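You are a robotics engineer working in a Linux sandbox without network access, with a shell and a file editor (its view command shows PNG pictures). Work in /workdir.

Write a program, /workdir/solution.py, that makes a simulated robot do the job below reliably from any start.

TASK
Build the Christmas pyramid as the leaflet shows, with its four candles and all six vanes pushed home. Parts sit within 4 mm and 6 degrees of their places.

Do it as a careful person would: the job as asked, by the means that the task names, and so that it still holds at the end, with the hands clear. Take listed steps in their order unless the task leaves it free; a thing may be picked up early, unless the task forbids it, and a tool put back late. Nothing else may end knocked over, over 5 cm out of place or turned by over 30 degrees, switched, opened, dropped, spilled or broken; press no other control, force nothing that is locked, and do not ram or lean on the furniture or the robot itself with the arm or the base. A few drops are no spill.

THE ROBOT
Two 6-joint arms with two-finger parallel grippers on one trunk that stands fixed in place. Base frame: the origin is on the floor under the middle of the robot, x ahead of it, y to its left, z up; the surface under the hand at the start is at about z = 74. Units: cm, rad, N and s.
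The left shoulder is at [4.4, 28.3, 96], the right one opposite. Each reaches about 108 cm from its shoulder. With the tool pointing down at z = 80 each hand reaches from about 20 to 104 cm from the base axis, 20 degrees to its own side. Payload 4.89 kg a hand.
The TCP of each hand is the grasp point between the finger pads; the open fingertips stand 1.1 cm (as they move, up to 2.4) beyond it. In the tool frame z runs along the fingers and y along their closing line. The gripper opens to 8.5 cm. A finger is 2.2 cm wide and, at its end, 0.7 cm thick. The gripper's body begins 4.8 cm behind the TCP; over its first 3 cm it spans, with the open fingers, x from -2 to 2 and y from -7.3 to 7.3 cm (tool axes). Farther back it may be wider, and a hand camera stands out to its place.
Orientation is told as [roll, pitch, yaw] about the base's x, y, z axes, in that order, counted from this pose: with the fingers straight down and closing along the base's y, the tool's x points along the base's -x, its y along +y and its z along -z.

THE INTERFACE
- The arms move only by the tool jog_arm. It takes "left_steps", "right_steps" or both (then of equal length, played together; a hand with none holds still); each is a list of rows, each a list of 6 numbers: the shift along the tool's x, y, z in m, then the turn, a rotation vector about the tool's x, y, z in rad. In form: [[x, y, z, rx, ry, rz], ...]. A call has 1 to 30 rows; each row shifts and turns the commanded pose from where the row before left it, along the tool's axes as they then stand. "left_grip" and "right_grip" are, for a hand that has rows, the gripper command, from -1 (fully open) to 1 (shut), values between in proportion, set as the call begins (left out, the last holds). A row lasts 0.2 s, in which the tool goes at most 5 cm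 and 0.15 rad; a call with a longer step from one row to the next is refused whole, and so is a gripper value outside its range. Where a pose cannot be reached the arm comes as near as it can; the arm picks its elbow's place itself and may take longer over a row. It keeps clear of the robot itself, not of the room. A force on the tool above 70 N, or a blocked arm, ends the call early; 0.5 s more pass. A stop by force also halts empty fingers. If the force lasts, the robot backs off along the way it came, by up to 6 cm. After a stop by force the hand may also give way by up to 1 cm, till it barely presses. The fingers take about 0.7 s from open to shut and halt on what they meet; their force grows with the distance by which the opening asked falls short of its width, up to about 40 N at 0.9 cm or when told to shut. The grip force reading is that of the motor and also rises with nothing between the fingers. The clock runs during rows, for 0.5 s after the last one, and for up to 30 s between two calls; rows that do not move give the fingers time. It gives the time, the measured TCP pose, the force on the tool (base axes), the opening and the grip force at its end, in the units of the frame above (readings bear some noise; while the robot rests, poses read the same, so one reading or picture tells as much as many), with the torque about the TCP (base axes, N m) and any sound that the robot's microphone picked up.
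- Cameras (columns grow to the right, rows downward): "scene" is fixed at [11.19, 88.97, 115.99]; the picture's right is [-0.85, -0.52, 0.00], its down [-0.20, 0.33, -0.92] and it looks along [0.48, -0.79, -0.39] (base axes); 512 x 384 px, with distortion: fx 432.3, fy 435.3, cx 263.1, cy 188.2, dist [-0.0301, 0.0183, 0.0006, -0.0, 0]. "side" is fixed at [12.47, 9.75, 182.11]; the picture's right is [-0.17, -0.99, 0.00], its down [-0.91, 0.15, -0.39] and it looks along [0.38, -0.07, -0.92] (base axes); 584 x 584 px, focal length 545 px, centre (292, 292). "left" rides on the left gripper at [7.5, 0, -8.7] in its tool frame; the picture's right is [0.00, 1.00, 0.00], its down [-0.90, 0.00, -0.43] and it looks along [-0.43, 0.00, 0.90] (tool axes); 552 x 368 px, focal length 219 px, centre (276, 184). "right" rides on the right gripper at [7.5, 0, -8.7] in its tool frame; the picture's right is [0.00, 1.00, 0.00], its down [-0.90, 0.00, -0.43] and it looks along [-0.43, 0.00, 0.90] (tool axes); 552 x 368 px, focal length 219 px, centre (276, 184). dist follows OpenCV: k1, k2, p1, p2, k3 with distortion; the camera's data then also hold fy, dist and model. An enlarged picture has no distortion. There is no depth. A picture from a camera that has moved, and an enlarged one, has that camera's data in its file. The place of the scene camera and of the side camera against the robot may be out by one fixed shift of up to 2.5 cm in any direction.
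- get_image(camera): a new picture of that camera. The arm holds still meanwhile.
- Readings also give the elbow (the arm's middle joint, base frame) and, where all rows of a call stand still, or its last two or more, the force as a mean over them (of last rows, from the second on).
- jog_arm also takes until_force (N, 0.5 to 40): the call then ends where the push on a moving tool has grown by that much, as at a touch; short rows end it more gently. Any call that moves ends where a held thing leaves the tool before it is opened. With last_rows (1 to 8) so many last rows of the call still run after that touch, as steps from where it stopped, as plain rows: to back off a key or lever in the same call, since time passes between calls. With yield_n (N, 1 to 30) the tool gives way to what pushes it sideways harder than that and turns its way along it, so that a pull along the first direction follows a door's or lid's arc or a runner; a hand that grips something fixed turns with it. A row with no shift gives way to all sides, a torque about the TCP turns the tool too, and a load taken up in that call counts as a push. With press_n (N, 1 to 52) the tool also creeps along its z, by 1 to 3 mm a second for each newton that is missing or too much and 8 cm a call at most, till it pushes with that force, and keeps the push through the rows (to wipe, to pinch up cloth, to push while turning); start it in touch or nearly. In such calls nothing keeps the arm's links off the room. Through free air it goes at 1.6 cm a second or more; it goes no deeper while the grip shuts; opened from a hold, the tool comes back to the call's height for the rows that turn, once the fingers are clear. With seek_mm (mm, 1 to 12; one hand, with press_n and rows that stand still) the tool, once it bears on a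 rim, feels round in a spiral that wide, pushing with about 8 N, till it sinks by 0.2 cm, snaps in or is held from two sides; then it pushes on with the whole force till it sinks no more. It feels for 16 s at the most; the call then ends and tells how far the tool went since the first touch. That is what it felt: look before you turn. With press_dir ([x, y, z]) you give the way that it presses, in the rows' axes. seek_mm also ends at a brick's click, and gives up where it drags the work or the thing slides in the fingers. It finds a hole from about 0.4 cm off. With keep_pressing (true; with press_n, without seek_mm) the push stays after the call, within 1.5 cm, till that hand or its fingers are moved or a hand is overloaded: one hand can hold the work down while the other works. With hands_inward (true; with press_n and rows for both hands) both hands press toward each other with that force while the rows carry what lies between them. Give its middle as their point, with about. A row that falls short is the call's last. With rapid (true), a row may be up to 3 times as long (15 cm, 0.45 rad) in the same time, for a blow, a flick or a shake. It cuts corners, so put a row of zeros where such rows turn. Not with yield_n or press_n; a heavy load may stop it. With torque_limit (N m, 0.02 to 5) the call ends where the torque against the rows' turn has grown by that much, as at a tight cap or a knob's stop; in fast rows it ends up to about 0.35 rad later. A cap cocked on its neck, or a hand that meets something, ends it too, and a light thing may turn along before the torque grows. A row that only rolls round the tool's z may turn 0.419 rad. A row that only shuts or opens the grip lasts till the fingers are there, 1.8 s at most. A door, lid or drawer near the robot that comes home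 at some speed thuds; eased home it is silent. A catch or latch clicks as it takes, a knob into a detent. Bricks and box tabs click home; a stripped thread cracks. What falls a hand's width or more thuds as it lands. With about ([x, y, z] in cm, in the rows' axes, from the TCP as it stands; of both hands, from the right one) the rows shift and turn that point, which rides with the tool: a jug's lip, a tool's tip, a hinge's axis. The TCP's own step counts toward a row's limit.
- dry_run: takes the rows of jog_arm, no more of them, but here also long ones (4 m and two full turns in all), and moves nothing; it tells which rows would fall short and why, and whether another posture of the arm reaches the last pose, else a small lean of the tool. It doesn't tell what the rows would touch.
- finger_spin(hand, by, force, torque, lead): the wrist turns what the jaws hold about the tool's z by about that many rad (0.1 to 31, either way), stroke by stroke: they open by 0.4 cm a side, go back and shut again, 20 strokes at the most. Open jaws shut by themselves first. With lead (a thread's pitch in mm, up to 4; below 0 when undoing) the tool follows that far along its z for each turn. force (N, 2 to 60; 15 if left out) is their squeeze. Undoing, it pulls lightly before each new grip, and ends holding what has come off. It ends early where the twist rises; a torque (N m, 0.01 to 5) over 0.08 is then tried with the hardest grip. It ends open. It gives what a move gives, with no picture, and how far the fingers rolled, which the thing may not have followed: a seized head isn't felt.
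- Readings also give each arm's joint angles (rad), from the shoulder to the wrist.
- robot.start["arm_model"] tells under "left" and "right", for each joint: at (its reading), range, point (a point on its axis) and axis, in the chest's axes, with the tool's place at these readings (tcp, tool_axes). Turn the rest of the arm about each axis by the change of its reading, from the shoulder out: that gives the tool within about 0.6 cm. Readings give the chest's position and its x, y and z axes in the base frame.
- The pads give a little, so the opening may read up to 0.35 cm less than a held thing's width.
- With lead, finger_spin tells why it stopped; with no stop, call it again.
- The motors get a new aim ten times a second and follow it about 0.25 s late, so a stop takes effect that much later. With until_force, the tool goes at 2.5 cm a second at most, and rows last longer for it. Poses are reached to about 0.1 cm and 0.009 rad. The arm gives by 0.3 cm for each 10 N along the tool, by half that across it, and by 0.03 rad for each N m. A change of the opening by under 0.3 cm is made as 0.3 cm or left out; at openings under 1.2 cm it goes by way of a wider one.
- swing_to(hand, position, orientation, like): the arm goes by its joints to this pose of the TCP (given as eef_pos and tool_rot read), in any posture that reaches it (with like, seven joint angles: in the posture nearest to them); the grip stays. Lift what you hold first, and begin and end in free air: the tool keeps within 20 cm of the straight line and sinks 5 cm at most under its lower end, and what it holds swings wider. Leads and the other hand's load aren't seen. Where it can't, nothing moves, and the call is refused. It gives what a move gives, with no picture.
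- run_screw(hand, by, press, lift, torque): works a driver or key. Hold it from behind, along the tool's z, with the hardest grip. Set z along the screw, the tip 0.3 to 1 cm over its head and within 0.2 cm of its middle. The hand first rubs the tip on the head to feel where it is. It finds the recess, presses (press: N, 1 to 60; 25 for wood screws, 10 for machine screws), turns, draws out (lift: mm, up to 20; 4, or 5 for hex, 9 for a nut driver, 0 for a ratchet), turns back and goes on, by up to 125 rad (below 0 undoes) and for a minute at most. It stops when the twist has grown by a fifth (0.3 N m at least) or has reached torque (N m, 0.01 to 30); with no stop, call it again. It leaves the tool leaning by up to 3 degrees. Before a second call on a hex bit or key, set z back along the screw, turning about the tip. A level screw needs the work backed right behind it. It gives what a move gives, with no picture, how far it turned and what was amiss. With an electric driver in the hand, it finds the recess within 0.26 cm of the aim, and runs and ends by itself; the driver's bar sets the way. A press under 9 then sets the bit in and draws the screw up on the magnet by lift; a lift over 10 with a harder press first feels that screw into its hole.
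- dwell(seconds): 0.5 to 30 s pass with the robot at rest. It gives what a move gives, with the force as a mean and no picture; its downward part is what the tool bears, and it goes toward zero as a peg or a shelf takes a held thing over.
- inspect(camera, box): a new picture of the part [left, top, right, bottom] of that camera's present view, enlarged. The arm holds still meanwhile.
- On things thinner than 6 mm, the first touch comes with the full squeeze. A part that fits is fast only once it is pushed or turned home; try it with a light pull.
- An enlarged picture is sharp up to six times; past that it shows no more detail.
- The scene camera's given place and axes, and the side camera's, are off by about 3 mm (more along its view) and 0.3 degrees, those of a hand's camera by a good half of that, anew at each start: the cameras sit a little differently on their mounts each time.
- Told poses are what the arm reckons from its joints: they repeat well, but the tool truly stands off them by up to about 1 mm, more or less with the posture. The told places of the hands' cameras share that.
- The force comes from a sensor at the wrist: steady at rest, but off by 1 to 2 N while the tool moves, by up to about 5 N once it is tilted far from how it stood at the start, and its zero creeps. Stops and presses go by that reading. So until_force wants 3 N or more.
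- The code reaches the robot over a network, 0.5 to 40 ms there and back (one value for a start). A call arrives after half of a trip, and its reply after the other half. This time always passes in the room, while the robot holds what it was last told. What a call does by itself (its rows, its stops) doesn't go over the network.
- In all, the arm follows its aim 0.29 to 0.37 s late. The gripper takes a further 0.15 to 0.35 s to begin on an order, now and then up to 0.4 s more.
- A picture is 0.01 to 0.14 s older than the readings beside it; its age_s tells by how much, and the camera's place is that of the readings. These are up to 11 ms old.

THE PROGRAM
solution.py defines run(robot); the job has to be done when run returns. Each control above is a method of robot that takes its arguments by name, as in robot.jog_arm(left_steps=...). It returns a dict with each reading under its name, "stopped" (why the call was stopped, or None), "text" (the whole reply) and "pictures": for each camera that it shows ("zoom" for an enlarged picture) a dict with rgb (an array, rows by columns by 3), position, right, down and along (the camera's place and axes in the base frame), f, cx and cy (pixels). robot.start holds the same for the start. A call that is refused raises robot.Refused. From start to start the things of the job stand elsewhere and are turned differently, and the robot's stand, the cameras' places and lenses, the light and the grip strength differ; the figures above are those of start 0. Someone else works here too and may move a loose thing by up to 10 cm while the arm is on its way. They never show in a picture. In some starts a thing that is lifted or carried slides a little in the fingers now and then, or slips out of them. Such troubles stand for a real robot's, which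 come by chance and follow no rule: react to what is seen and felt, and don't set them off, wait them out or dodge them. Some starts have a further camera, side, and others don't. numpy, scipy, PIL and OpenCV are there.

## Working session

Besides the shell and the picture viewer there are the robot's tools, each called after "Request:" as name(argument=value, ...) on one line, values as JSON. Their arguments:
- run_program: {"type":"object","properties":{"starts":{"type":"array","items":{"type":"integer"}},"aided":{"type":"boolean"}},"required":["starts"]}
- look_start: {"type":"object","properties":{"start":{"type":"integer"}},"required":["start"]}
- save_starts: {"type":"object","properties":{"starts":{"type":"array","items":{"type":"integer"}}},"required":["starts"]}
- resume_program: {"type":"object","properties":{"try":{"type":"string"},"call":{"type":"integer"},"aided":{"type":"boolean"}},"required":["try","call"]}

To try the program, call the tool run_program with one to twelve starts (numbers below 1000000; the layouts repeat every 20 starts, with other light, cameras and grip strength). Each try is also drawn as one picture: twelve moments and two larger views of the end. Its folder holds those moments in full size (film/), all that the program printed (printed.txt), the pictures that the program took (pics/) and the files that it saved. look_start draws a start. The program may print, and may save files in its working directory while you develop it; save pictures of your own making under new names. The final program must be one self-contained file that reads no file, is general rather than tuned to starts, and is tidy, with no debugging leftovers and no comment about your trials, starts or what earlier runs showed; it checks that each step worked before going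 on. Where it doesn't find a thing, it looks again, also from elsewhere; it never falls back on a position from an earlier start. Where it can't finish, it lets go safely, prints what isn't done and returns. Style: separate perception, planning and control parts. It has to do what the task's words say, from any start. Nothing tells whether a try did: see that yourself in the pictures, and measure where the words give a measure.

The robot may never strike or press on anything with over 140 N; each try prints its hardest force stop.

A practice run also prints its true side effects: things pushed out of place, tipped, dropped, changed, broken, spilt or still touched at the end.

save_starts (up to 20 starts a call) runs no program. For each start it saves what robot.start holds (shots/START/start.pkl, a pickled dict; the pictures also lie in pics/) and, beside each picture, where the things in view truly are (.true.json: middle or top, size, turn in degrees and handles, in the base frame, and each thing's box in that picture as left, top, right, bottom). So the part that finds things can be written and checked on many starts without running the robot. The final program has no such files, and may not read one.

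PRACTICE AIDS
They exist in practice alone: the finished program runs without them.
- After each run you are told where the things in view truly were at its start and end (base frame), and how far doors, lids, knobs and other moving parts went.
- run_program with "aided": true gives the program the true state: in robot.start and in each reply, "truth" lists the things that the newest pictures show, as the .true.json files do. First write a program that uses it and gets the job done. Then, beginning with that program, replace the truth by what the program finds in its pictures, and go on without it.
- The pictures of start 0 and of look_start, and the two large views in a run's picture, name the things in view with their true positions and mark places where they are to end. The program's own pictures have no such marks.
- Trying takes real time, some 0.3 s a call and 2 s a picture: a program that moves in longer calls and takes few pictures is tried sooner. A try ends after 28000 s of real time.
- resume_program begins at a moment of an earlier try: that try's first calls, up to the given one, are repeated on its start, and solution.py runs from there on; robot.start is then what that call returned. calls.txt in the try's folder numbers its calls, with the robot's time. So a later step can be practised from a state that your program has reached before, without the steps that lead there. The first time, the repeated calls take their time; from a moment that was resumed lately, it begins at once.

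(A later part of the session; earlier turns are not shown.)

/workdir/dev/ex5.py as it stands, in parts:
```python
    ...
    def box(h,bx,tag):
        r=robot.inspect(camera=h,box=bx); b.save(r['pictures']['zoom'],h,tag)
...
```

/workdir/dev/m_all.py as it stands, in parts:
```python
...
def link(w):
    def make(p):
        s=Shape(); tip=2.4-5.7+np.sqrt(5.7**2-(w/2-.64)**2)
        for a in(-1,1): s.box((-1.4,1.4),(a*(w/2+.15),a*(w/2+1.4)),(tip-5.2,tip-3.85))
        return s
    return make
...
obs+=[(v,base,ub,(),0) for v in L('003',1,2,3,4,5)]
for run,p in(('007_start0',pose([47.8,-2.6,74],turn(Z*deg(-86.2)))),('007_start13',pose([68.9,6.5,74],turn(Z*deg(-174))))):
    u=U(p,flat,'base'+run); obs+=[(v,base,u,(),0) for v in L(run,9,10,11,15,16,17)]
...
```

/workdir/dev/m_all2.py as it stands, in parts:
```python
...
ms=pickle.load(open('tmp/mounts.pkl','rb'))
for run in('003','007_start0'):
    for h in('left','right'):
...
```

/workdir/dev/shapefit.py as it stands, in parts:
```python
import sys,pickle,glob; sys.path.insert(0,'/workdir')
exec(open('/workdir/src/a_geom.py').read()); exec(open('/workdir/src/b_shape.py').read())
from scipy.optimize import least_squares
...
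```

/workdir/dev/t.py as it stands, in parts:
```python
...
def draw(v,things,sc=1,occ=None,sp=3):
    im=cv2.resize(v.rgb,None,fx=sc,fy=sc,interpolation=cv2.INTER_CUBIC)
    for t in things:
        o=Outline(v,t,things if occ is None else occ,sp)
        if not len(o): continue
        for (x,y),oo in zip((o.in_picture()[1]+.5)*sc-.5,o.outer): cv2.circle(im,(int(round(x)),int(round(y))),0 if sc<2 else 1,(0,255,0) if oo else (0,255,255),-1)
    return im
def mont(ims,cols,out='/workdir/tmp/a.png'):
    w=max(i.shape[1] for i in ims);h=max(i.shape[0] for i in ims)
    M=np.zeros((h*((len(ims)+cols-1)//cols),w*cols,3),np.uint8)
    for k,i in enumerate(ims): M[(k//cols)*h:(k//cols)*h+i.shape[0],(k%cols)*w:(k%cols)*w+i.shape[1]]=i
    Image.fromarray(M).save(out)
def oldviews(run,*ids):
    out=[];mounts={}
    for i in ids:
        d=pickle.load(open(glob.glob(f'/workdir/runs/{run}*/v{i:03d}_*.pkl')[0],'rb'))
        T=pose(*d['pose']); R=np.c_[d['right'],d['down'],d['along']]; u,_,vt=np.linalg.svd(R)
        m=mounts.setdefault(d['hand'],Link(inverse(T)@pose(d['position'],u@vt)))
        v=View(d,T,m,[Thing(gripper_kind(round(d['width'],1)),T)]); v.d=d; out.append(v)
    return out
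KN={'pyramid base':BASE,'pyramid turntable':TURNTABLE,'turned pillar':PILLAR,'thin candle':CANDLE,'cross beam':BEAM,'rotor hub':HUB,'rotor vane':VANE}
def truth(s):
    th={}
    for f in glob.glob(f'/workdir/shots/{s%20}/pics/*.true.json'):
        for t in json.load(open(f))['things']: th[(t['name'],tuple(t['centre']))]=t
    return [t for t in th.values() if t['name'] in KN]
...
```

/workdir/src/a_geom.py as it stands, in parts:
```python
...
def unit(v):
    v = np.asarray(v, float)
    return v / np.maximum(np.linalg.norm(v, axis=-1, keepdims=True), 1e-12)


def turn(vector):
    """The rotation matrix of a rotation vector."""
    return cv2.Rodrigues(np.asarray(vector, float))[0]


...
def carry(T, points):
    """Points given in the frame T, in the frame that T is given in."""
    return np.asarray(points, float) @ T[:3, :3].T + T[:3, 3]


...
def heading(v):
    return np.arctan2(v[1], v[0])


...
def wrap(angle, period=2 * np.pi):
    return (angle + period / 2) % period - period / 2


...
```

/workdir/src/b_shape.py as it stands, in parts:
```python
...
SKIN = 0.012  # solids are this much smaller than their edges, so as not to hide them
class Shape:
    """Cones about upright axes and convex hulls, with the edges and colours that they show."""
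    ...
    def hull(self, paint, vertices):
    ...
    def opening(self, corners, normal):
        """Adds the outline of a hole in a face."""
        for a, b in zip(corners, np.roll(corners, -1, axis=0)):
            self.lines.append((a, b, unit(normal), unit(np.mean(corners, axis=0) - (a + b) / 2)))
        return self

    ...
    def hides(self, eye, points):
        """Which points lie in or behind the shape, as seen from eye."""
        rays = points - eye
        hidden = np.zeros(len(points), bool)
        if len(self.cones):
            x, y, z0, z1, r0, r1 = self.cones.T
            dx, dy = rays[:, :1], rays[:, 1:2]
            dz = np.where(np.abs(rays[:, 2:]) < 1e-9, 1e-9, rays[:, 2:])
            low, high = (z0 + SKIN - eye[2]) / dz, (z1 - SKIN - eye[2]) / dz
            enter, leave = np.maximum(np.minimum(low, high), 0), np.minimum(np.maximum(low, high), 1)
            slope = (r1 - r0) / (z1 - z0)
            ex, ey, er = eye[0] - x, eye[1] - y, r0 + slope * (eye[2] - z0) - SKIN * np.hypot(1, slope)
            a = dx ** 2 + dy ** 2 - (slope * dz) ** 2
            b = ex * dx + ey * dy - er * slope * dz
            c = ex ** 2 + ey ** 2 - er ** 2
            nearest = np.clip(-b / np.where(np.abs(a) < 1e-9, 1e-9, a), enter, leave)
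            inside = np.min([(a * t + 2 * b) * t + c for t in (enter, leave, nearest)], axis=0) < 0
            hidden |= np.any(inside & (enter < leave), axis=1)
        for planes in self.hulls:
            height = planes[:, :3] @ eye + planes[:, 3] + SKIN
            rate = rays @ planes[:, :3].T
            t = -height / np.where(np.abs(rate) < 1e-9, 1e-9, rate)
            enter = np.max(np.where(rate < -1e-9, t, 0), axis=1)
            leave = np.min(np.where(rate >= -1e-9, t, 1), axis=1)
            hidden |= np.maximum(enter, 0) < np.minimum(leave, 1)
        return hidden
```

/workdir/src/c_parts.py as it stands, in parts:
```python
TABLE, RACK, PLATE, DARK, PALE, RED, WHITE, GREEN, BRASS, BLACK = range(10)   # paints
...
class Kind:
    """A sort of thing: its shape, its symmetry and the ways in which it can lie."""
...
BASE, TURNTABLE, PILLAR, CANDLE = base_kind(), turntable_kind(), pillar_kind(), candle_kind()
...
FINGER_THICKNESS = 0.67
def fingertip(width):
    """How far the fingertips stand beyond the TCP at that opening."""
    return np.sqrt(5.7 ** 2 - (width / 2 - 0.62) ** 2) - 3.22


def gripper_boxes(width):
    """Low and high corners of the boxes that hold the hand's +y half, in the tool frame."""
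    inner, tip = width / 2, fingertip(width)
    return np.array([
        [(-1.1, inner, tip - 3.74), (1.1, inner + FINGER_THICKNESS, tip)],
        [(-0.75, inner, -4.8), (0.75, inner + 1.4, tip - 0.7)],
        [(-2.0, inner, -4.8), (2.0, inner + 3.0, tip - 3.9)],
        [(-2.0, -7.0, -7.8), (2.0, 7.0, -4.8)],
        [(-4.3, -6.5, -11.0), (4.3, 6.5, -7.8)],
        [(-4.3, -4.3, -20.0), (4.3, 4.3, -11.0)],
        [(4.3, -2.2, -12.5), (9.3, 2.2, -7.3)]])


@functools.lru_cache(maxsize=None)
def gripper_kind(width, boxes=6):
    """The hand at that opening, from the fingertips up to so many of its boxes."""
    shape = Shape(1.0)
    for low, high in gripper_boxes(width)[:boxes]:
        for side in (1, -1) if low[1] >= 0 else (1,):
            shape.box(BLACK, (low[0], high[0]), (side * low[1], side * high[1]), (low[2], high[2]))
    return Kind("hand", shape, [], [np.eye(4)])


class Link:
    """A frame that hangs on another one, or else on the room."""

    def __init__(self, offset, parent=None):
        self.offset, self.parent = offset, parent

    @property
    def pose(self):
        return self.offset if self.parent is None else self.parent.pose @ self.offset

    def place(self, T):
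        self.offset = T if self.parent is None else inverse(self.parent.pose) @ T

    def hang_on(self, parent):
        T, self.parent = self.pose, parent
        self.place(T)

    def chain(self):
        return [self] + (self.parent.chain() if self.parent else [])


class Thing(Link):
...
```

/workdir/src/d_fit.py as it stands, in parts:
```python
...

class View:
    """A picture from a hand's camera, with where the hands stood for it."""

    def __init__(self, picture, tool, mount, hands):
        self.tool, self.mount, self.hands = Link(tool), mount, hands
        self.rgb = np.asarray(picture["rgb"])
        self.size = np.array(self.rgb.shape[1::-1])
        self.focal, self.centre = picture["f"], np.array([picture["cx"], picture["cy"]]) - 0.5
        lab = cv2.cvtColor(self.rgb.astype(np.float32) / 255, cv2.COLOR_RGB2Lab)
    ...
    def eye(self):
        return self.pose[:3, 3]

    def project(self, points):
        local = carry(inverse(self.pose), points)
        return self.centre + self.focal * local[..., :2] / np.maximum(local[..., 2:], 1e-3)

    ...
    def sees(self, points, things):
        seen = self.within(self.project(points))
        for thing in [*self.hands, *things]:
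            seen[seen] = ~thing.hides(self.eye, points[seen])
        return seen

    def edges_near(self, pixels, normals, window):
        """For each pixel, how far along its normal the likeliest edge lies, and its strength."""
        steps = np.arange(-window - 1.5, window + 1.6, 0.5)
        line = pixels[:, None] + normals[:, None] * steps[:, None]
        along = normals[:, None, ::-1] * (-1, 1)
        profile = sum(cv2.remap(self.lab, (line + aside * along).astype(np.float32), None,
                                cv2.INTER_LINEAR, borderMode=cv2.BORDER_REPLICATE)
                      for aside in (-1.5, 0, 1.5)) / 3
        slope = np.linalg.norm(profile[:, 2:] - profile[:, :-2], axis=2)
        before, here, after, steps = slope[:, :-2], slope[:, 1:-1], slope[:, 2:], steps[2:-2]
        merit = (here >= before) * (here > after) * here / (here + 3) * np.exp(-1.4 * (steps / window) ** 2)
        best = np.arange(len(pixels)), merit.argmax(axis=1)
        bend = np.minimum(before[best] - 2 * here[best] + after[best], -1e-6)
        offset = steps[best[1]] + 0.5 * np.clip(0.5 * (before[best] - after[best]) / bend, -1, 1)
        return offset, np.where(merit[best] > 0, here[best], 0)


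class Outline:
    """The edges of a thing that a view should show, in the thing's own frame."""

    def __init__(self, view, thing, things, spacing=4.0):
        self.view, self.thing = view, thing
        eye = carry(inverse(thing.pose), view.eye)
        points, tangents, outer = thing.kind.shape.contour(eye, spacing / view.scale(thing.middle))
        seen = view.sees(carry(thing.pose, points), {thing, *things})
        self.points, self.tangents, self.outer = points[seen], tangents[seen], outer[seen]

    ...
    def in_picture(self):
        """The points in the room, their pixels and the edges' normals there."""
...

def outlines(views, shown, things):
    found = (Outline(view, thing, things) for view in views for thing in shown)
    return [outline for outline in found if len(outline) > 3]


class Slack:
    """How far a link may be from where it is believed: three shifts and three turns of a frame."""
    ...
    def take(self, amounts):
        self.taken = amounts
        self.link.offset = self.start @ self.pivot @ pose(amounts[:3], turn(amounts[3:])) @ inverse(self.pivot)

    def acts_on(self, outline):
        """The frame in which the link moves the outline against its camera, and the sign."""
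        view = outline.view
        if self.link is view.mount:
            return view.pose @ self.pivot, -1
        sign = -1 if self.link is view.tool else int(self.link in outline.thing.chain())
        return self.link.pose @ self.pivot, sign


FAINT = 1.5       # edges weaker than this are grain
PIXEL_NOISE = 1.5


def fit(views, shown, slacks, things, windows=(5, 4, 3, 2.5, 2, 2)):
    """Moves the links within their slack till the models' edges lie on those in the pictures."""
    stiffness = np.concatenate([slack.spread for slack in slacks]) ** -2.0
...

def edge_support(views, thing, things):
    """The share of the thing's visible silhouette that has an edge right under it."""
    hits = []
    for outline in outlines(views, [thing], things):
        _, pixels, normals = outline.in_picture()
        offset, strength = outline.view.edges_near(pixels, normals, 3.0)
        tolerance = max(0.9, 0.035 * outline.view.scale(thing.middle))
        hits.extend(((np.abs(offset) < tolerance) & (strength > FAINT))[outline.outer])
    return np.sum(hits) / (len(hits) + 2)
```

View /workdir/tmp/a.png

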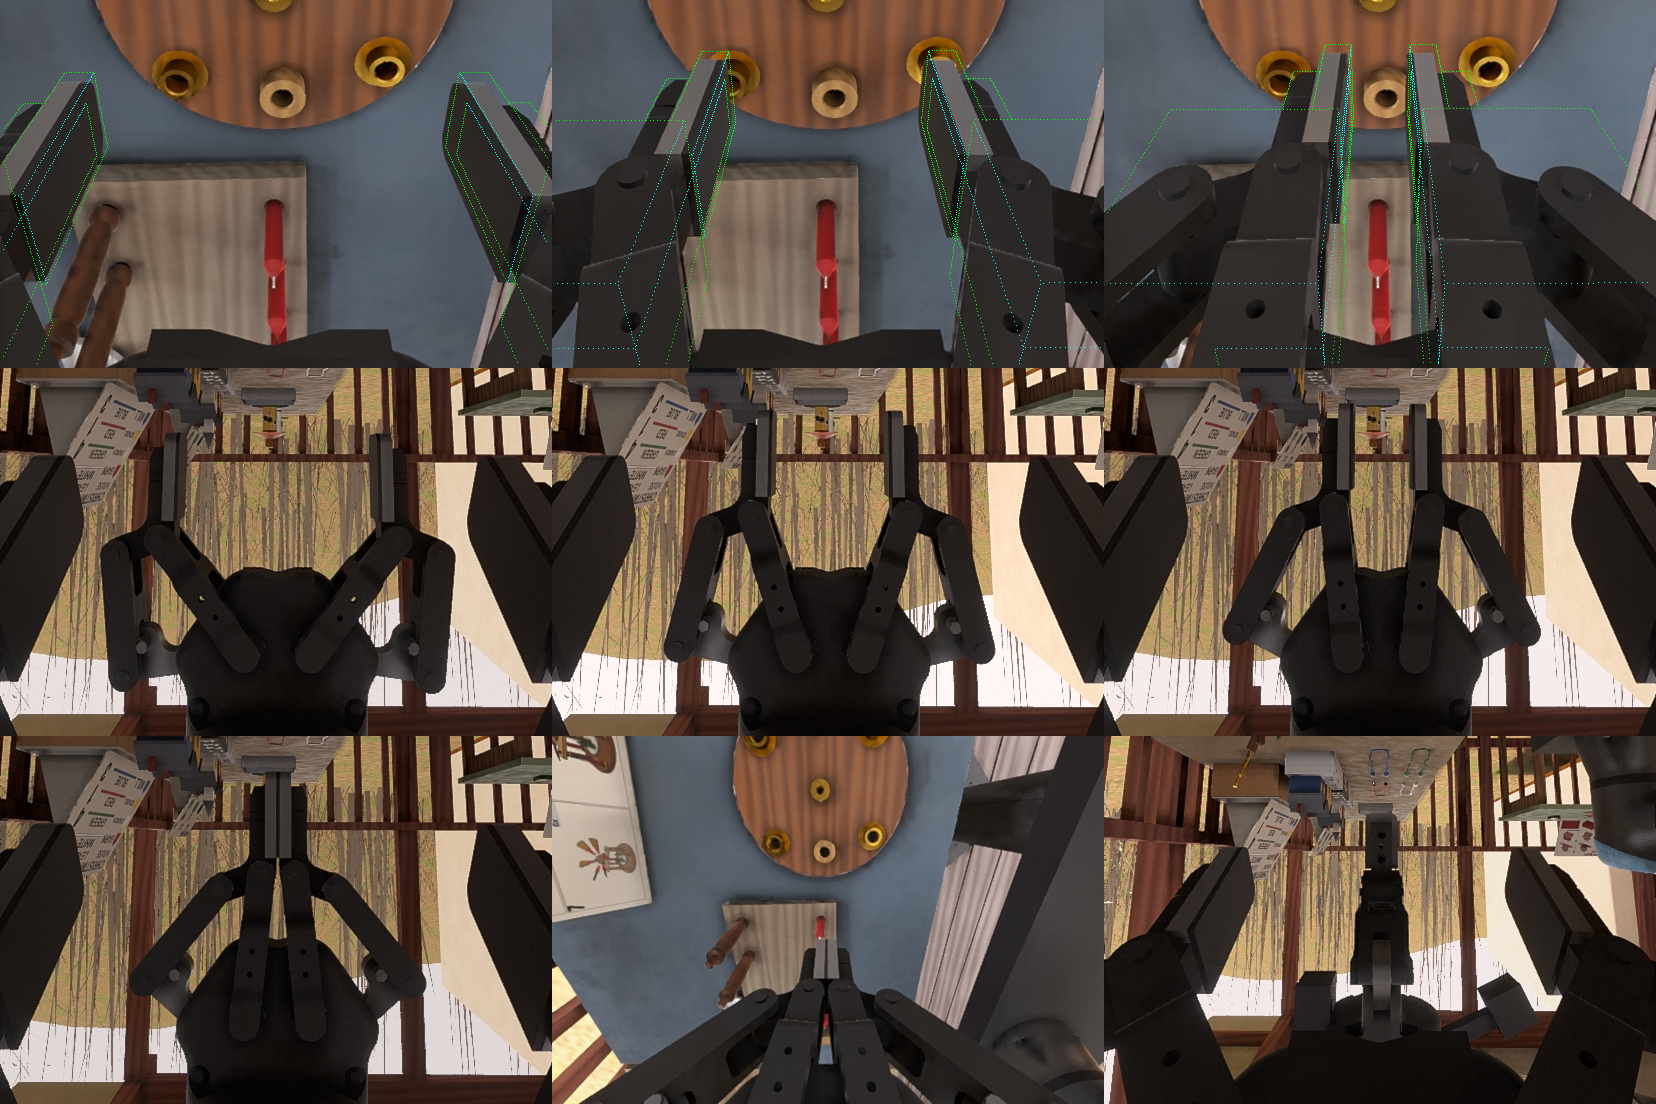

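```bash
cd /workdir; python - <<'E'
s=open('src/c_parts.py').read()
s=s.replace('''        [(-2.0, inner, -4.8), (2.0, inner + 3.0, tip - 3.9)],
''','''        [(-1.4, inner, -4.8), (1.4, inner + 3.0, tip - 3.8)],
        [(-2.0, inner, -4.8), (2.0, inner + 4.3, tip - 5.6)],
''')
old=s[s.index('@functools.lru_cache'):s.index('class Link')]
new='''@functools.lru_cache(maxsize=None)
def gripper_kind(width):
    """The hand at that opening."""
    shape = Shape(1.0)
    for low, high in gripper_boxes(width):
        for side in (1, -1) if low[1] >= 0 else (1,):
            shape.box(BLACK, (low[0], high[0]), (side * low[1], side * high[1]), (low[2], high[2]))
    return Kind("hand", shape, [], [np.eye(4)])


def pads_kind(width):
    """The finger pads alone, with their rounded tips."""
    shape = Shape(1.0)
    outline = [(1.1, 3.74), (1.1, 0.42), (1.04, 0.21), (0.89, 0.06), (0.68, 0)]
    for side in (1, -1):
        shape.hull(BLACK, [(sign * x, side * (width / 2 + y), fingertip(width) - back)
                           for x, back in outline for sign in (1, -1) for y in (0, FINGER_THICKNESS)])
    return Kind("pads", shape, [], [np.eye(4)])


'''
s=s.replace(old,new); open('src/c_parts.py','w').write(s)
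E
python - <<'E'
exec(open('dev/t.py').read())
ims=[]
for run,bp in(('007_start0',pose([47.8,-2.6,74],turn(Z*deg(-86)))),('007_start13',pose([68.9,6.5,74],turn(Z*deg(-174))))):
  for o in(9,15):
    vs=oldviews(run,*range(o,o+6)); m=vs[0].mount; m0=m.offset.copy(); fv=vs[3:]
    sl=Slack(m,.17,.003)
    pads=[]
    for v in fv:
        v.hands=[]; pads.append(Thing(pads_kind(v.d['width']),np.eye(4),v.tool))
    def fitp(views,sl,wins):
        global outlines
        old=outlines
        outlines=lambda views,shown,things:[Outline(v,p,[]) for v,p in zip(fv,pads)]+old([v for v in views if v not in fv],shown,things)
        fit(views,[b],sl,[],wins); outlines=old
    b=Thing(BASE,bp.copy())
    fitp(fv,[sl],(14,10,8,6,4,3,2,2,2)); print(run,o,'fingers',sl.taken[:3],np.degrees(sl.taken[3:]),[round(edge_support([v],p,[]),2) for v,p in zip(fv,pads)],[v.d['width'] for v in fv])
    ims+=[draw(fv[k],[pads[k]],1) for k in(0,2)]
    ss=[Slack(b,(.3,.3,.3),(0,0,.03))]+[Slack(v.tool,.04,.001) for v in vs[:3]]
    fitp(vs,[sl]+ss,(6,5,4,3,2,2,2)); print('   both ',sl.taken[:3],np.degrees(sl.taken[3:]),b.pose[:3,3],[s.taken[:3] for s in ss[1:]],edge_support(vs[:3],b,[]))
    sl.take(np.zeros(6));b=Thing(BASE,bp.copy())
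    for v in vs[:3]: v.tool.offset=pose(*v.d['pose'])
    ss=[Slack(b,(.3,.3,0),(0,0,.03))]+[Slack(v.tool,.04,.001) for v in vs[:3]]
    fit(vs[:3],[b],[sl]+ss,[],(8,6,5,4,3,2,2,2)); print('   base ',sl.taken[:3],np.degrees(sl.taken[3:]),b.pose[:3,3])
mont(ims,3)
E
```

```text
007_start0 9 fingers [ 0.032  0.005 -0.152] [ 0.122  0.089 -0.174] [np.float64(0.88), np.float64(0.79), np.float64(0.78)] [8.52, 5.04, 1.52]
   both  [ 0.032  0.005 -0.152] [ 0.122  0.089 -0.174] [47.8 -2.6 74. ] [array([0., 0., 0.]), array([0., 0., 0.]), array([0., 0., 0.])] 0.0
   base  [0. 0. 0.] [0. 0. 0.] [47.8 -2.6 74. ]
007_start0 15 fingers [ 0.039  0.014 -0.161] [ 0.075 -0.026 -0.166] [np.float64(0.9), np.float64(0.8), np.float64(0.78)] [8.52, 5.0, 1.52]
   both  [ 0.039  0.014 -0.161] [ 0.075 -0.026 -0.166] [47.8 -2.6 74. ] [array([0., 0., 0.]), array([0., 0., 0.]), array([0., 0., 0.])] 0.0
   base  [0. 0. 0.] [0. 0. 0.] [47.8 -2.6 74. ]
007_start13 9 fingers [ 0.    -0.096  0.222] [0.269 0.1   0.009] [np.float64(0.96), np.float64(0.75), np.float64(0.74)] [8.51, 5.04, 1.51]
   both  [ 0.    -0.096  0.222] [0.271 0.101 0.009] [68.9  6.5 74. ] [array([0., 0., 0.]), array([0., 0., 0.]), array([0., 0., 0.])] 0.0
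   base  [0. 0. 0.] [0. 0. 0.] [68.9  6.5 74. ]
007_start13 15 fingers [ 0.086  0.18  -0.022] [ 0.243  0.439 -0.024] [np.float64(0.41), np.float64(0.43), np.float64(0.11)] [8.51, 5.04, 1.51]
   both  [ 0.214  0.109 -0.196] [ 0.101  0.106 -0.039] [68.9  6.5 74. ] [array([0., 0., 0.]), array([0., 0., 0.]), array([0., 0., 0.])] 0.0
   base  [0. 0. 0.] [0. 0. 0.] [68.9  6.5 74. ]
```

View /workdir/tmp/a.png

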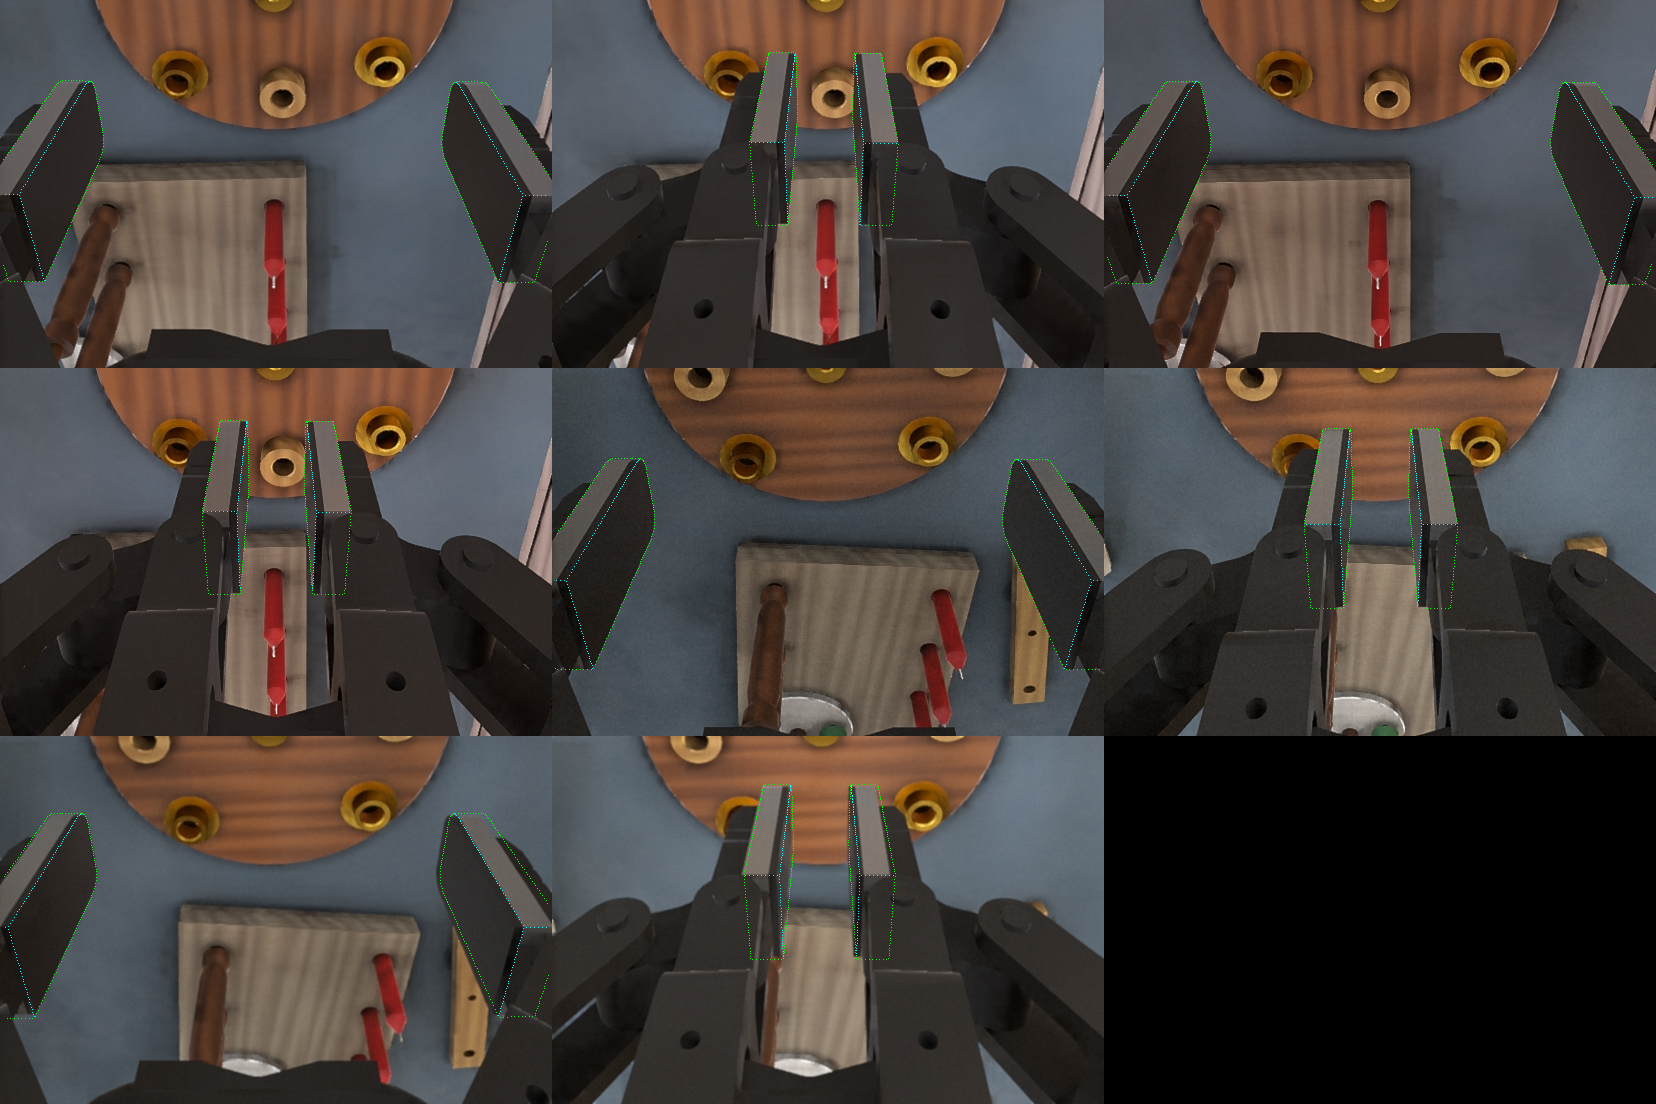

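```bash
cd /workdir; python - <<'E'
s=open('src/b_shape.py').read()
s=s.replace('''            height = planes[:, :3] @ eye + planes[:, 3] + SKIN
''','''            height = planes[:, :3] @ eye + planes[:, 3] + SKIN
            if height.max() < 0:    # the housing of the camera itself
                continue
''')
open('src/b_shape.py','w').write(s)
s=open('src/d_fit.py').read()
s=s.replace('''    def edges_near(self''','''    @functools.cached_property
    def edge_distance(self):
        """For each direction of an edge, how far each pixel lies from such an edge."""
        du, dv = (cv2.Sobel(self.lab, cv2.CV_32F, *order, scale=1 / 8) for order in ((1, 0), (0, 1)))
        uu, uv, vv = (cv2.GaussianBlur(np.sum(a * b, axis=2), (0, 0), 0.8)
                      for a, b in ((du, du), (du, dv), (dv, dv)))
        angle, strength = np.arctan2(2 * uv, uu - vv) / 2, np.sqrt(np.hypot(uu - vv, 2 * uv))
        ridge = cv2.Canny((20 * strength * np.cos(angle)).astype(np.int16),
                          (20 * strength * np.sin(angle)).astype(np.int16), 20 * FAINT, 30 * FAINT, L2gradient=True)
        maps = []
        for k in range(DIRECTIONS):
            alike = np.abs(wrap(angle - k * np.pi / DIRECTIONS, np.pi)) < np.pi / DIRECTIONS
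            maps.append(cv2.distanceTransform(np.uint8(~alike | (ridge == 0)), cv2.DIST_L2, 3))
        return np.array(maps)

    def lookup(self, maps, layers, pixels):
        u, v = np.moveaxis(np.clip(np.rint(pixels), 0, self.size - 1).astype(int), -1, 0)
        return maps[layers, v, u]

    def edges_near(self''')
s=s.replace('''FAINT = 1.5       # edges weaker than this are grain
PIXEL_NOISE = 1.5


''','')
s=s.replace('''class View:''','''FAINT = 1.5         # edges weaker than this are grain
PIXEL_NOISE = 1.5
DIRECTIONS = 8      # edges are sorted into so many directions


class View:''')
s=s.replace('''def edge_support(''','''def scan(views, shown, slack, things, rounds=4, tries=600):
    """Tries many places within one slack and moves its link to the one where most edges agree."""
    drawn = outlines(views, shown, things, spacing=7.0)
    reach = max([np.abs(moved_pixels(outline, slack, np.diag(slack.spread)) - outline.in_picture()[1]).mean(axis=1).max()
                 for outline in drawn], default=0)
    dice = np.random.default_rng(0)
    seeds, spread = slack.taken[None], slack.spread
    for _ in range(rounds):
        trials = np.vstack([seeds, seeds[dice.integers(len(seeds), size=tries)] + spread * dice.normal(size=(tries, 6))])
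        score, count = np.zeros(len(trials)), 1
        for outline in drawn:
            normals = outline.in_picture()[2]
            layers = np.rint(np.arctan2(normals[:, 1], normals[:, 0]) * DIRECTIONS / np.pi).astype(int) % DIRECTIONS
            pixels = moved_pixels(outline, slack, trials - slack.taken)
            distance = outline.view.lookup(outline.view.edge_distance, layers, pixels)
            score += np.sum(np.maximum(0, 1 - distance / max(0.5 * reach, 2.0)), axis=1)
            count += len(outline)
        score = score / count - 0.004 * np.sum((trials / slack.spread) ** 2, axis=1)
        seeds, spread, reach = trials[np.argsort(-score)[:12]], spread * 0.45, reach * 0.45
    slack.take(seeds[0])


def moved_pixels(outline, slack, amounts):
    """Where the outline's points would appear for each row of further small moves of the link."""
    frame, sign = slack.acts_on(outline)
    points = carry(outline.thing.pose, outline.points) - frame[:3, 3]
    turned = Rotation.from_rotvec(sign * amounts[:, 3:] @ frame[:3, :3].T).as_matrix()
    places = frame[:3, 3] + sign * amounts[:, :3] @ frame[:3, :3].T
    return outline.view.project(points @ turned.transpose(0, 2, 1) + places[:, None])


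def edge_support(''')
s=s.replace('''def outlines(views, shown, things):
    found = (Outline(view, thing, things) for view in views for thing in shown)
''','''def outlines(views, shown, things, spacing=4.0):
    """What the views should show of some things; one that hangs on a view's tool is in that view alone."""
    tools = [view.tool for view in views]
    found = (Outline(view, thing, things, spacing) for view in views for thing in shown
             if thing.parent is view.tool or thing.parent not in tools)
''').replace("things, spacing=4.0):\n        self.view","things, spacing):\n        self.view")
s=s.replace('''        sign = -1 if self.link is view.tool else int(self.link in outline.thing.chain())
''','''        sign = (self.link in outline.thing.chain()) - (self.link is view.tool)
''')
open('src/d_fit.py','w').write(s)
E
python - <<'E'
exec(open('dev/t.py').read())
ims=[]
for run,bp in(('007_start0',pose([47.8,-2.6,74],turn(Z*deg(-86)))),('007_start13',pose([68.9,6.5,74],turn(Z*deg(-174))))):
  for o in(9,15):
    vs=oldviews(run,*range(o,o+6)); m=vs[0].mount; m0=m.offset.copy(); fv=vs[3:]
    sl=Slack(m,.17,.003)
    pads=[]
    for v in fv:
        v.hands=[]; pads.append(Thing(pads_kind(v.d['width']),np.eye(4),v.tool))
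    t=time.time();scan(fv,pads,sl,[]); print('scan',sl.taken[:3],time.time()-t)
    fit(fv,pads,[sl],[]); print(run,o,'fingers',sl.taken[:3],np.degrees(sl.taken[3:]),[round(edge_support([v],p,[]),2) for v,p in zip(fv,pads)],time.time()-t)
    b=Thing(BASE,bp.copy()); sb=Slack(b,(.5,.5,.3),(0,0,.05)); scan(vs[:3],[b],sb,[]); 
    ss=[sb]+[Slack(v.tool,.04,.001) for v in vs[:3]]
    fit(vs[:3],[b],ss,[]); print('   base with finger cal',b.pose[:3,3],[s.taken[:3] for s in ss[1:]],edge_support(vs[:3],b,[]))
    fit(vs,[b]+pads,[sl]+ss,[]); print('   both ',sl.taken[:3],np.degrees(sl.taken[3:]),b.pose[:3,3],[s.taken[:3] for s in ss[1:]],edge_support(vs[:3],b,[]))
    sl.take(np.zeros(6));b=Thing(BASE,bp.copy())
    for v in vs[:3]: v.tool.offset=pose(*v.d['pose'])
    ss=[Slack(b,(.3,.3,0),(0,0,.03))]+[Slack(v.tool,.04,.001) for v in vs[:3]]
    fit(vs[:3],[b],[sl]+ss,[],(8,6,5,4,3,2,2,2)); print('   base ',sl.taken[:3],np.degrees(sl.taken[3:]),b.pose[:3,3])
E
```

```text
scan [ 0.068 -0.015 -0.155] 0.2408599853515625
007_start0 9 fingers [ 0.032  0.005 -0.152] [ 0.122  0.089 -0.173] [np.float64(0.88), np.float64(0.79), np.float64(0.78)] 0.27002406120300293
   base with finger cal [47.848 -2.555 73.836] [array([-0.034,  0.007, -0.003]), array([-0.015,  0.004,  0.007]), array([-0.029,  0.023, -0.006])] 0.8958837772397095
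   both  [ 0.037 -0.038 -0.143] [-0.105  0.063 -0.175] [47.863 -2.525 73.851] [array([0.044, 0.027, 0.004]), array([0.026, 0.036, 0.015]), array([-0.001,  0.018,  0.002])] 0.898838334946757
   base  [ 0.081 -0.05  -0.273] [-0.198  0.017 -0.014] [47.862 -2.551 74.   ]
scan [ 0.042  0.002 -0.142] 0.1910552978515625
007_start0 15 fingers [ 0.039  0.014 -0.161] [ 0.075 -0.025 -0.166] [np.float64(0.9), np.float64(0.8), np.float64(0.78)] 0.22091174125671387
   base with finger cal [47.855 -2.593 73.88 ] [array([-0.007, -0.019,  0.007]), array([-0.014, -0.   , -0.014]), array([-0.007, -0.005,  0.005])] 0.8946859903381642
   both  [ 0.047 -0.018 -0.155] [-0.088 -0.065 -0.176] [47.866 -2.553 73.9  ] [array([0.064, 0.001, 0.004]), array([ 0.015,  0.042, -0.016]), array([-0.003, -0.002,  0.004])] 0.8999032882011605
   base  [ 0.044 -0.06  -0.253] [-0.203 -0.061 -0.041] [47.861 -2.598 74.   ]
scan [ 0.002 -0.111  0.229] 0.19794631004333496
007_start13 9 fingers [ 0.    -0.096  0.221] [0.27  0.101 0.008] [np.float64(0.96), np.float64(0.75), np.float64(0.74)] 0.2262132167816162
   base with finger cal [68.925  6.446 73.856] [array([-0.01 , -0.002,  0.008]), array([-0.01 ,  0.016,  0.007]), array([ 0.005,  0.008, -0.017])] 0.902158273381295
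   both  [-0.005 -0.132  0.228] [0.082 0.126 0.002] [68.942  6.495 73.858] [array([0.072, 0.006, 0.022]), array([0.019, 0.049, 0.024]), array([ 0.009, -0.011, -0.001])] 0.9007194244604316
   base  [ 0.025 -0.169  0.097] [-0.025  0.072  0.026] [68.928  6.45  74.   ]
scan [ 0.233  0.119 -0.199] 0.19471096992492676
007_start13 15 fingers [ 0.215  0.109 -0.197] [ 0.097  0.102 -0.043] [np.float64(0.86), np.float64(0.78), np.float64(0.76)] 0.22275066375732422
   base with finger cal [68.892  6.458 73.966] [array([-0.032,  0.001,  0.015]), array([-0.025,  0.011, -0.01 ]), array([-0.021,  0.026, -0.006])] 0.8846153846153846
   both  [ 0.211  0.067 -0.189] [-0.122  0.124 -0.042] [68.913  6.501 73.986] [array([0.055, 0.013, 0.018]), array([ 0.009,  0.04 , -0.005]), array([-0.005,  0.005, -0.002])] 0.8828960155490768
   base  [ 0.215  0.005 -0.202] [-0.204  0.125  0.005] [68.905  6.462 74.   ]
```

```bash
cd /workdir; cat > dev/colours.py <<'E'
exec(open('/workdir/dev/t.py').read())
def truth_things(s):
    out=[]
    for t in truth(s):
        k=KN[t['name']]; R=turn(Z*deg(t['yaw']))
        if k is VANE: R=R@turn(-Y*deg(17))
        elif t['tilt']>3: continue
        T=pose(t['centre'],R)@pose(-k.middle)
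        out.append(Thing(k,T))
    vs=[t for t in out if t.kind is VANE]; c=np.mean([t.pose[:3,3] for t in vs],0); a=wrap(heading(vs[0].pose[:3,0])+np.pi/2,np.pi)
    out.append(Thing(VANE_RACK,pose([c[0],c[1],74],turn(Z*a))))
    return out
if __name__=='__main__':
  S={}
  for s in(0,4,9,10,12,13):
    th=truth_things(s)
    for ids in((1,2,3,4),(5,6,7,8)):
        vs=oldviews(f'007_start{s}/'[:-1]+'/../'+f'007_start{s}',*ids)
        g=np.array([(x,y,74) for x in range(28,75,2) for y in range(-40,50,2)],float)
        def col(v,P):
            px=v.project(P); im=np.log(cv2.GaussianBlur(v.rgb.astype(np.float32),(0,0),.8)+8)
            return cv2.remap(im,px[None].astype(np.float32),None,cv2.INTER_LINEAR)[0]
        tb=np.vstack([col(v,g[v.sees(g,th)]) for v in vs]); ref=np.median(tb,0); print(s,np.exp(ref)-8)
        F=lambda c:np.c_[(c-ref)[:,0]-(c-ref)[:,1],(c-ref)[:,1]-(c-ref)[:,2],(c-ref).mean(1)]
        S.setdefault((TABLE,'t'),[]).append(F(tb))
        for v in vs[:2]:
            for t in th:
                sh=t.kind.shape; P=t.points; N=sh.normals@t.pose[:3,:3].T
                ok=((unit(v.eye-P)*N).sum(1)>.55)&v.sees(P,th)
                if t.kind is TURNTABLE: ok&=sh.paints!=GREEN
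                for p in set(sh.paints[ok]):
                    S.setdefault((p,t.kind.name),[]).append(F(col(v,P[ok&(sh.paints==p)])))
            f=F(np.log(v.rgb.reshape(-1,3)+8.)); k=(f[:,0]<-.1)&(f[:,1]>.4)
            if k.sum()>20: S.setdefault((GREEN,'g'),[]).append(f[k])
  names='TABLE RACK PLATE DARK PALE RED WHITE GREEN BRASS BLACK'.split()
  for k in sorted(S):
    a=np.vstack(S[k]); m=np.median(a,0); print(names[k[0]],k[1],len(a),m,1.5*np.median(abs(a-m),0),'between',np.std([np.median(x,0) for x in S[k] if len(x)>8],0))
E
python dev/colours.py
```

```text
0 [ 86.181  94.076 100.833]
0 [78.398 81.963 86.943]
4 [88.535 95.638 98.157]
4 [ 92.003 100.347 104.215]
9 [ 92.32  101.702 103.418]
9 [81.07  89.061 97.931]
10 [80.324 91.303 96.708]
10 [82.355 89.043 92.009]
12 [88.089 93.903 97.805]
12 [110.08  109.357 110.884]
13 [86.152 91.984 93.126]
13 [94.231 97.839 99.855]
TABLE t 20880 [ 0.001 -0.019  0.012] [0.093 0.081 0.156] between [0.043 0.027 0.005]
RACK vane rack 10874 [0.176 0.178 0.152] [0.037 0.029 0.294] between [0.023 0.016 0.128]
PLATE base 11813 [ 0.453  0.333 -0.159] [0.037 0.051 0.149] between [0.024 0.028 0.076]
DARK hub 1321 [ 0.384  0.234 -0.331] [0.045 0.048 0.139] between [0.02  0.014 0.087]
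DARK pillar 2529 [ 0.428  0.287 -0.559] [0.084 0.097 0.176] between [0.035 0.048 0.097]
DARK turntable 193 [ 0.407  0.291 -0.461] [0.108 0.09  0.14 ] between [0.04  0.038 0.036]
PALE base 941 [ 0.356  0.45  -0.023] [0.056 0.074 0.373] between [0.021 0.03  0.133]
PALE beam 2270 [0.31  0.428 0.13 ] [0.031 0.046 0.157] between [0.017 0.014 0.087]
PALE vane 17516 [0.284 0.434 0.308] [0.048 0.069 0.133] between [0.033 0.066 0.118]
RED candle 848 [ 1.061  0.111 -0.302] [0.351 0.05  0.29 ] between [0.193 0.032 0.111]
WHITE turntable 1782 [0.097 0.072 0.177] [0.035 0.037 0.376] between [0.013 0.013 0.087]
GREEN g 5938 [-0.32   0.458 -0.457] [0.062 0.066 0.196] between [0.033 0.067 0.105]
BRASS base 3150 [ 0.439  0.886 -0.37 ] [0.103 0.34  0.307] between [0.044 0.093 0.119]
BRASS hub 159 [ 0.388  0.763 -0.246] [0.092 0.36  0.432] between [0.097 0.138 0.238]
BRASS turntable 45 [ 0.273  0.603 -0.419] [0.065 0.162 0.26 ] between [0.003 0.013 0.058]
BRASS vane rack 45 [0.217 0.244 0.038] [0.067 0.139 0.197] between nan
numpy/_core/_methods.py:222: RuntimeWarning: Degrees of freedom <= 0 for slice
  ret = _var(a, axis=axis, dtype=dtype, out=out, ddof=ddof,
numpy/_core/_methods.py:180: RuntimeWarning: invalid value encountered in divide
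  arrmean = um.true_divide(arrmean, div, out=arrmean,
numpy/_core/_methods.py:214: RuntimeWarning: invalid value encountered in scalar divide
  ret = ret.dtype.type(ret / rcount)
```

```bash
cd /workdir; python - <<'E'
s=open('dev/colours.py').read()
s=s.replace("ref=np.median(tb,0);","ch=np.c_[tb[:,0]-tb[:,1],tb[:,1]-tb[:,2]]; near=np.linalg.norm(ch[:,None]-ch[None,::5],axis=2)<.04; tb=tb[np.linalg.norm(ch-ch[::5][near.sum(0).argmax()],axis=1)<.08]; ref=np.median(tb,0);")
s=s.replace("k=(f[:,0]<-.1)&(f[:,1]>.4)","k=(f[:,0]<0)&(f[:,1]>.45)")
open('dev/colours.py','w').write(s)
E
python dev/colours.py 2>/dev/null
```

```text
0 [ 82.931  91.369 101.8  ]
0 [76.311 80.253 87.095]
4 [81.362 89.775 97.947]
4 [ 89.791  99.344 105.357]
9 [ 83.777  94.027 102.045]
9 [78.033 86.84  99.   ]
10 [ 75.665  89.071 101.518]
10 [76.725 87.542 97.501]
12 [ 80.81   92.48  104.657]
12 [101.461 107.94  117.528]
13 [79.56  90.214 99.26 ]
13 [ 86.106  97.201 106.403]
TABLE t 12169 [0.001 0.001 0.   ] [0.015 0.014 0.119] between [0.002 0.002 0.001]
RACK vane rack 10874 [0.212 0.232 0.164] [0.021 0.02  0.294] between [0.007 0.008 0.122]
PLATE base 11813 [ 0.49   0.391 -0.143] [0.024 0.044 0.153] between [0.01  0.015 0.082]
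DARK hub 1321 [ 0.432  0.289 -0.32 ] [0.038 0.047 0.14 ] between [0.013 0.016 0.088]
DARK pillar 2529 [ 0.47   0.348 -0.544] [0.081 0.094 0.182] between [0.041 0.047 0.109]
DARK turntable 193 [ 0.453  0.359 -0.44 ] [0.095 0.082 0.149] between [0.035 0.036 0.048]
PALE base 941 [ 0.389  0.503 -0.006] [0.059 0.057 0.374] between [0.021 0.016 0.141]
PALE beam 2270 [0.358 0.495 0.14 ] [0.022 0.044 0.158] between [0.009 0.008 0.089]
PALE vane 17516 [0.325 0.482 0.319] [0.029 0.063 0.133] between [0.021 0.055 0.12 ]
RED candle 848 [ 1.107  0.171 -0.285] [0.344 0.043 0.295] between [0.19  0.027 0.119]
WHITE turntable 1782 [0.13  0.133 0.208] [0.037 0.03  0.372] between [0.013 0.008 0.08 ]
GREEN g 6324 [-0.285  0.512 -0.439] [0.063 0.069 0.202] between [0.033 0.07  0.111]
BRASS base 3150 [ 0.474  0.941 -0.352] [0.096 0.337 0.307] between [0.028 0.083 0.117]
BRASS hub 159 [ 0.423  0.826 -0.232] [0.098 0.361 0.439] between [0.087 0.132 0.239]
BRASS turntable 45 [ 0.289  0.663 -0.365] [0.075 0.155 0.271] between [0.003 0.013 0.058]
BRASS vane rack 45 [0.259 0.321 0.048] [0.054 0.128 0.197] between nan
```

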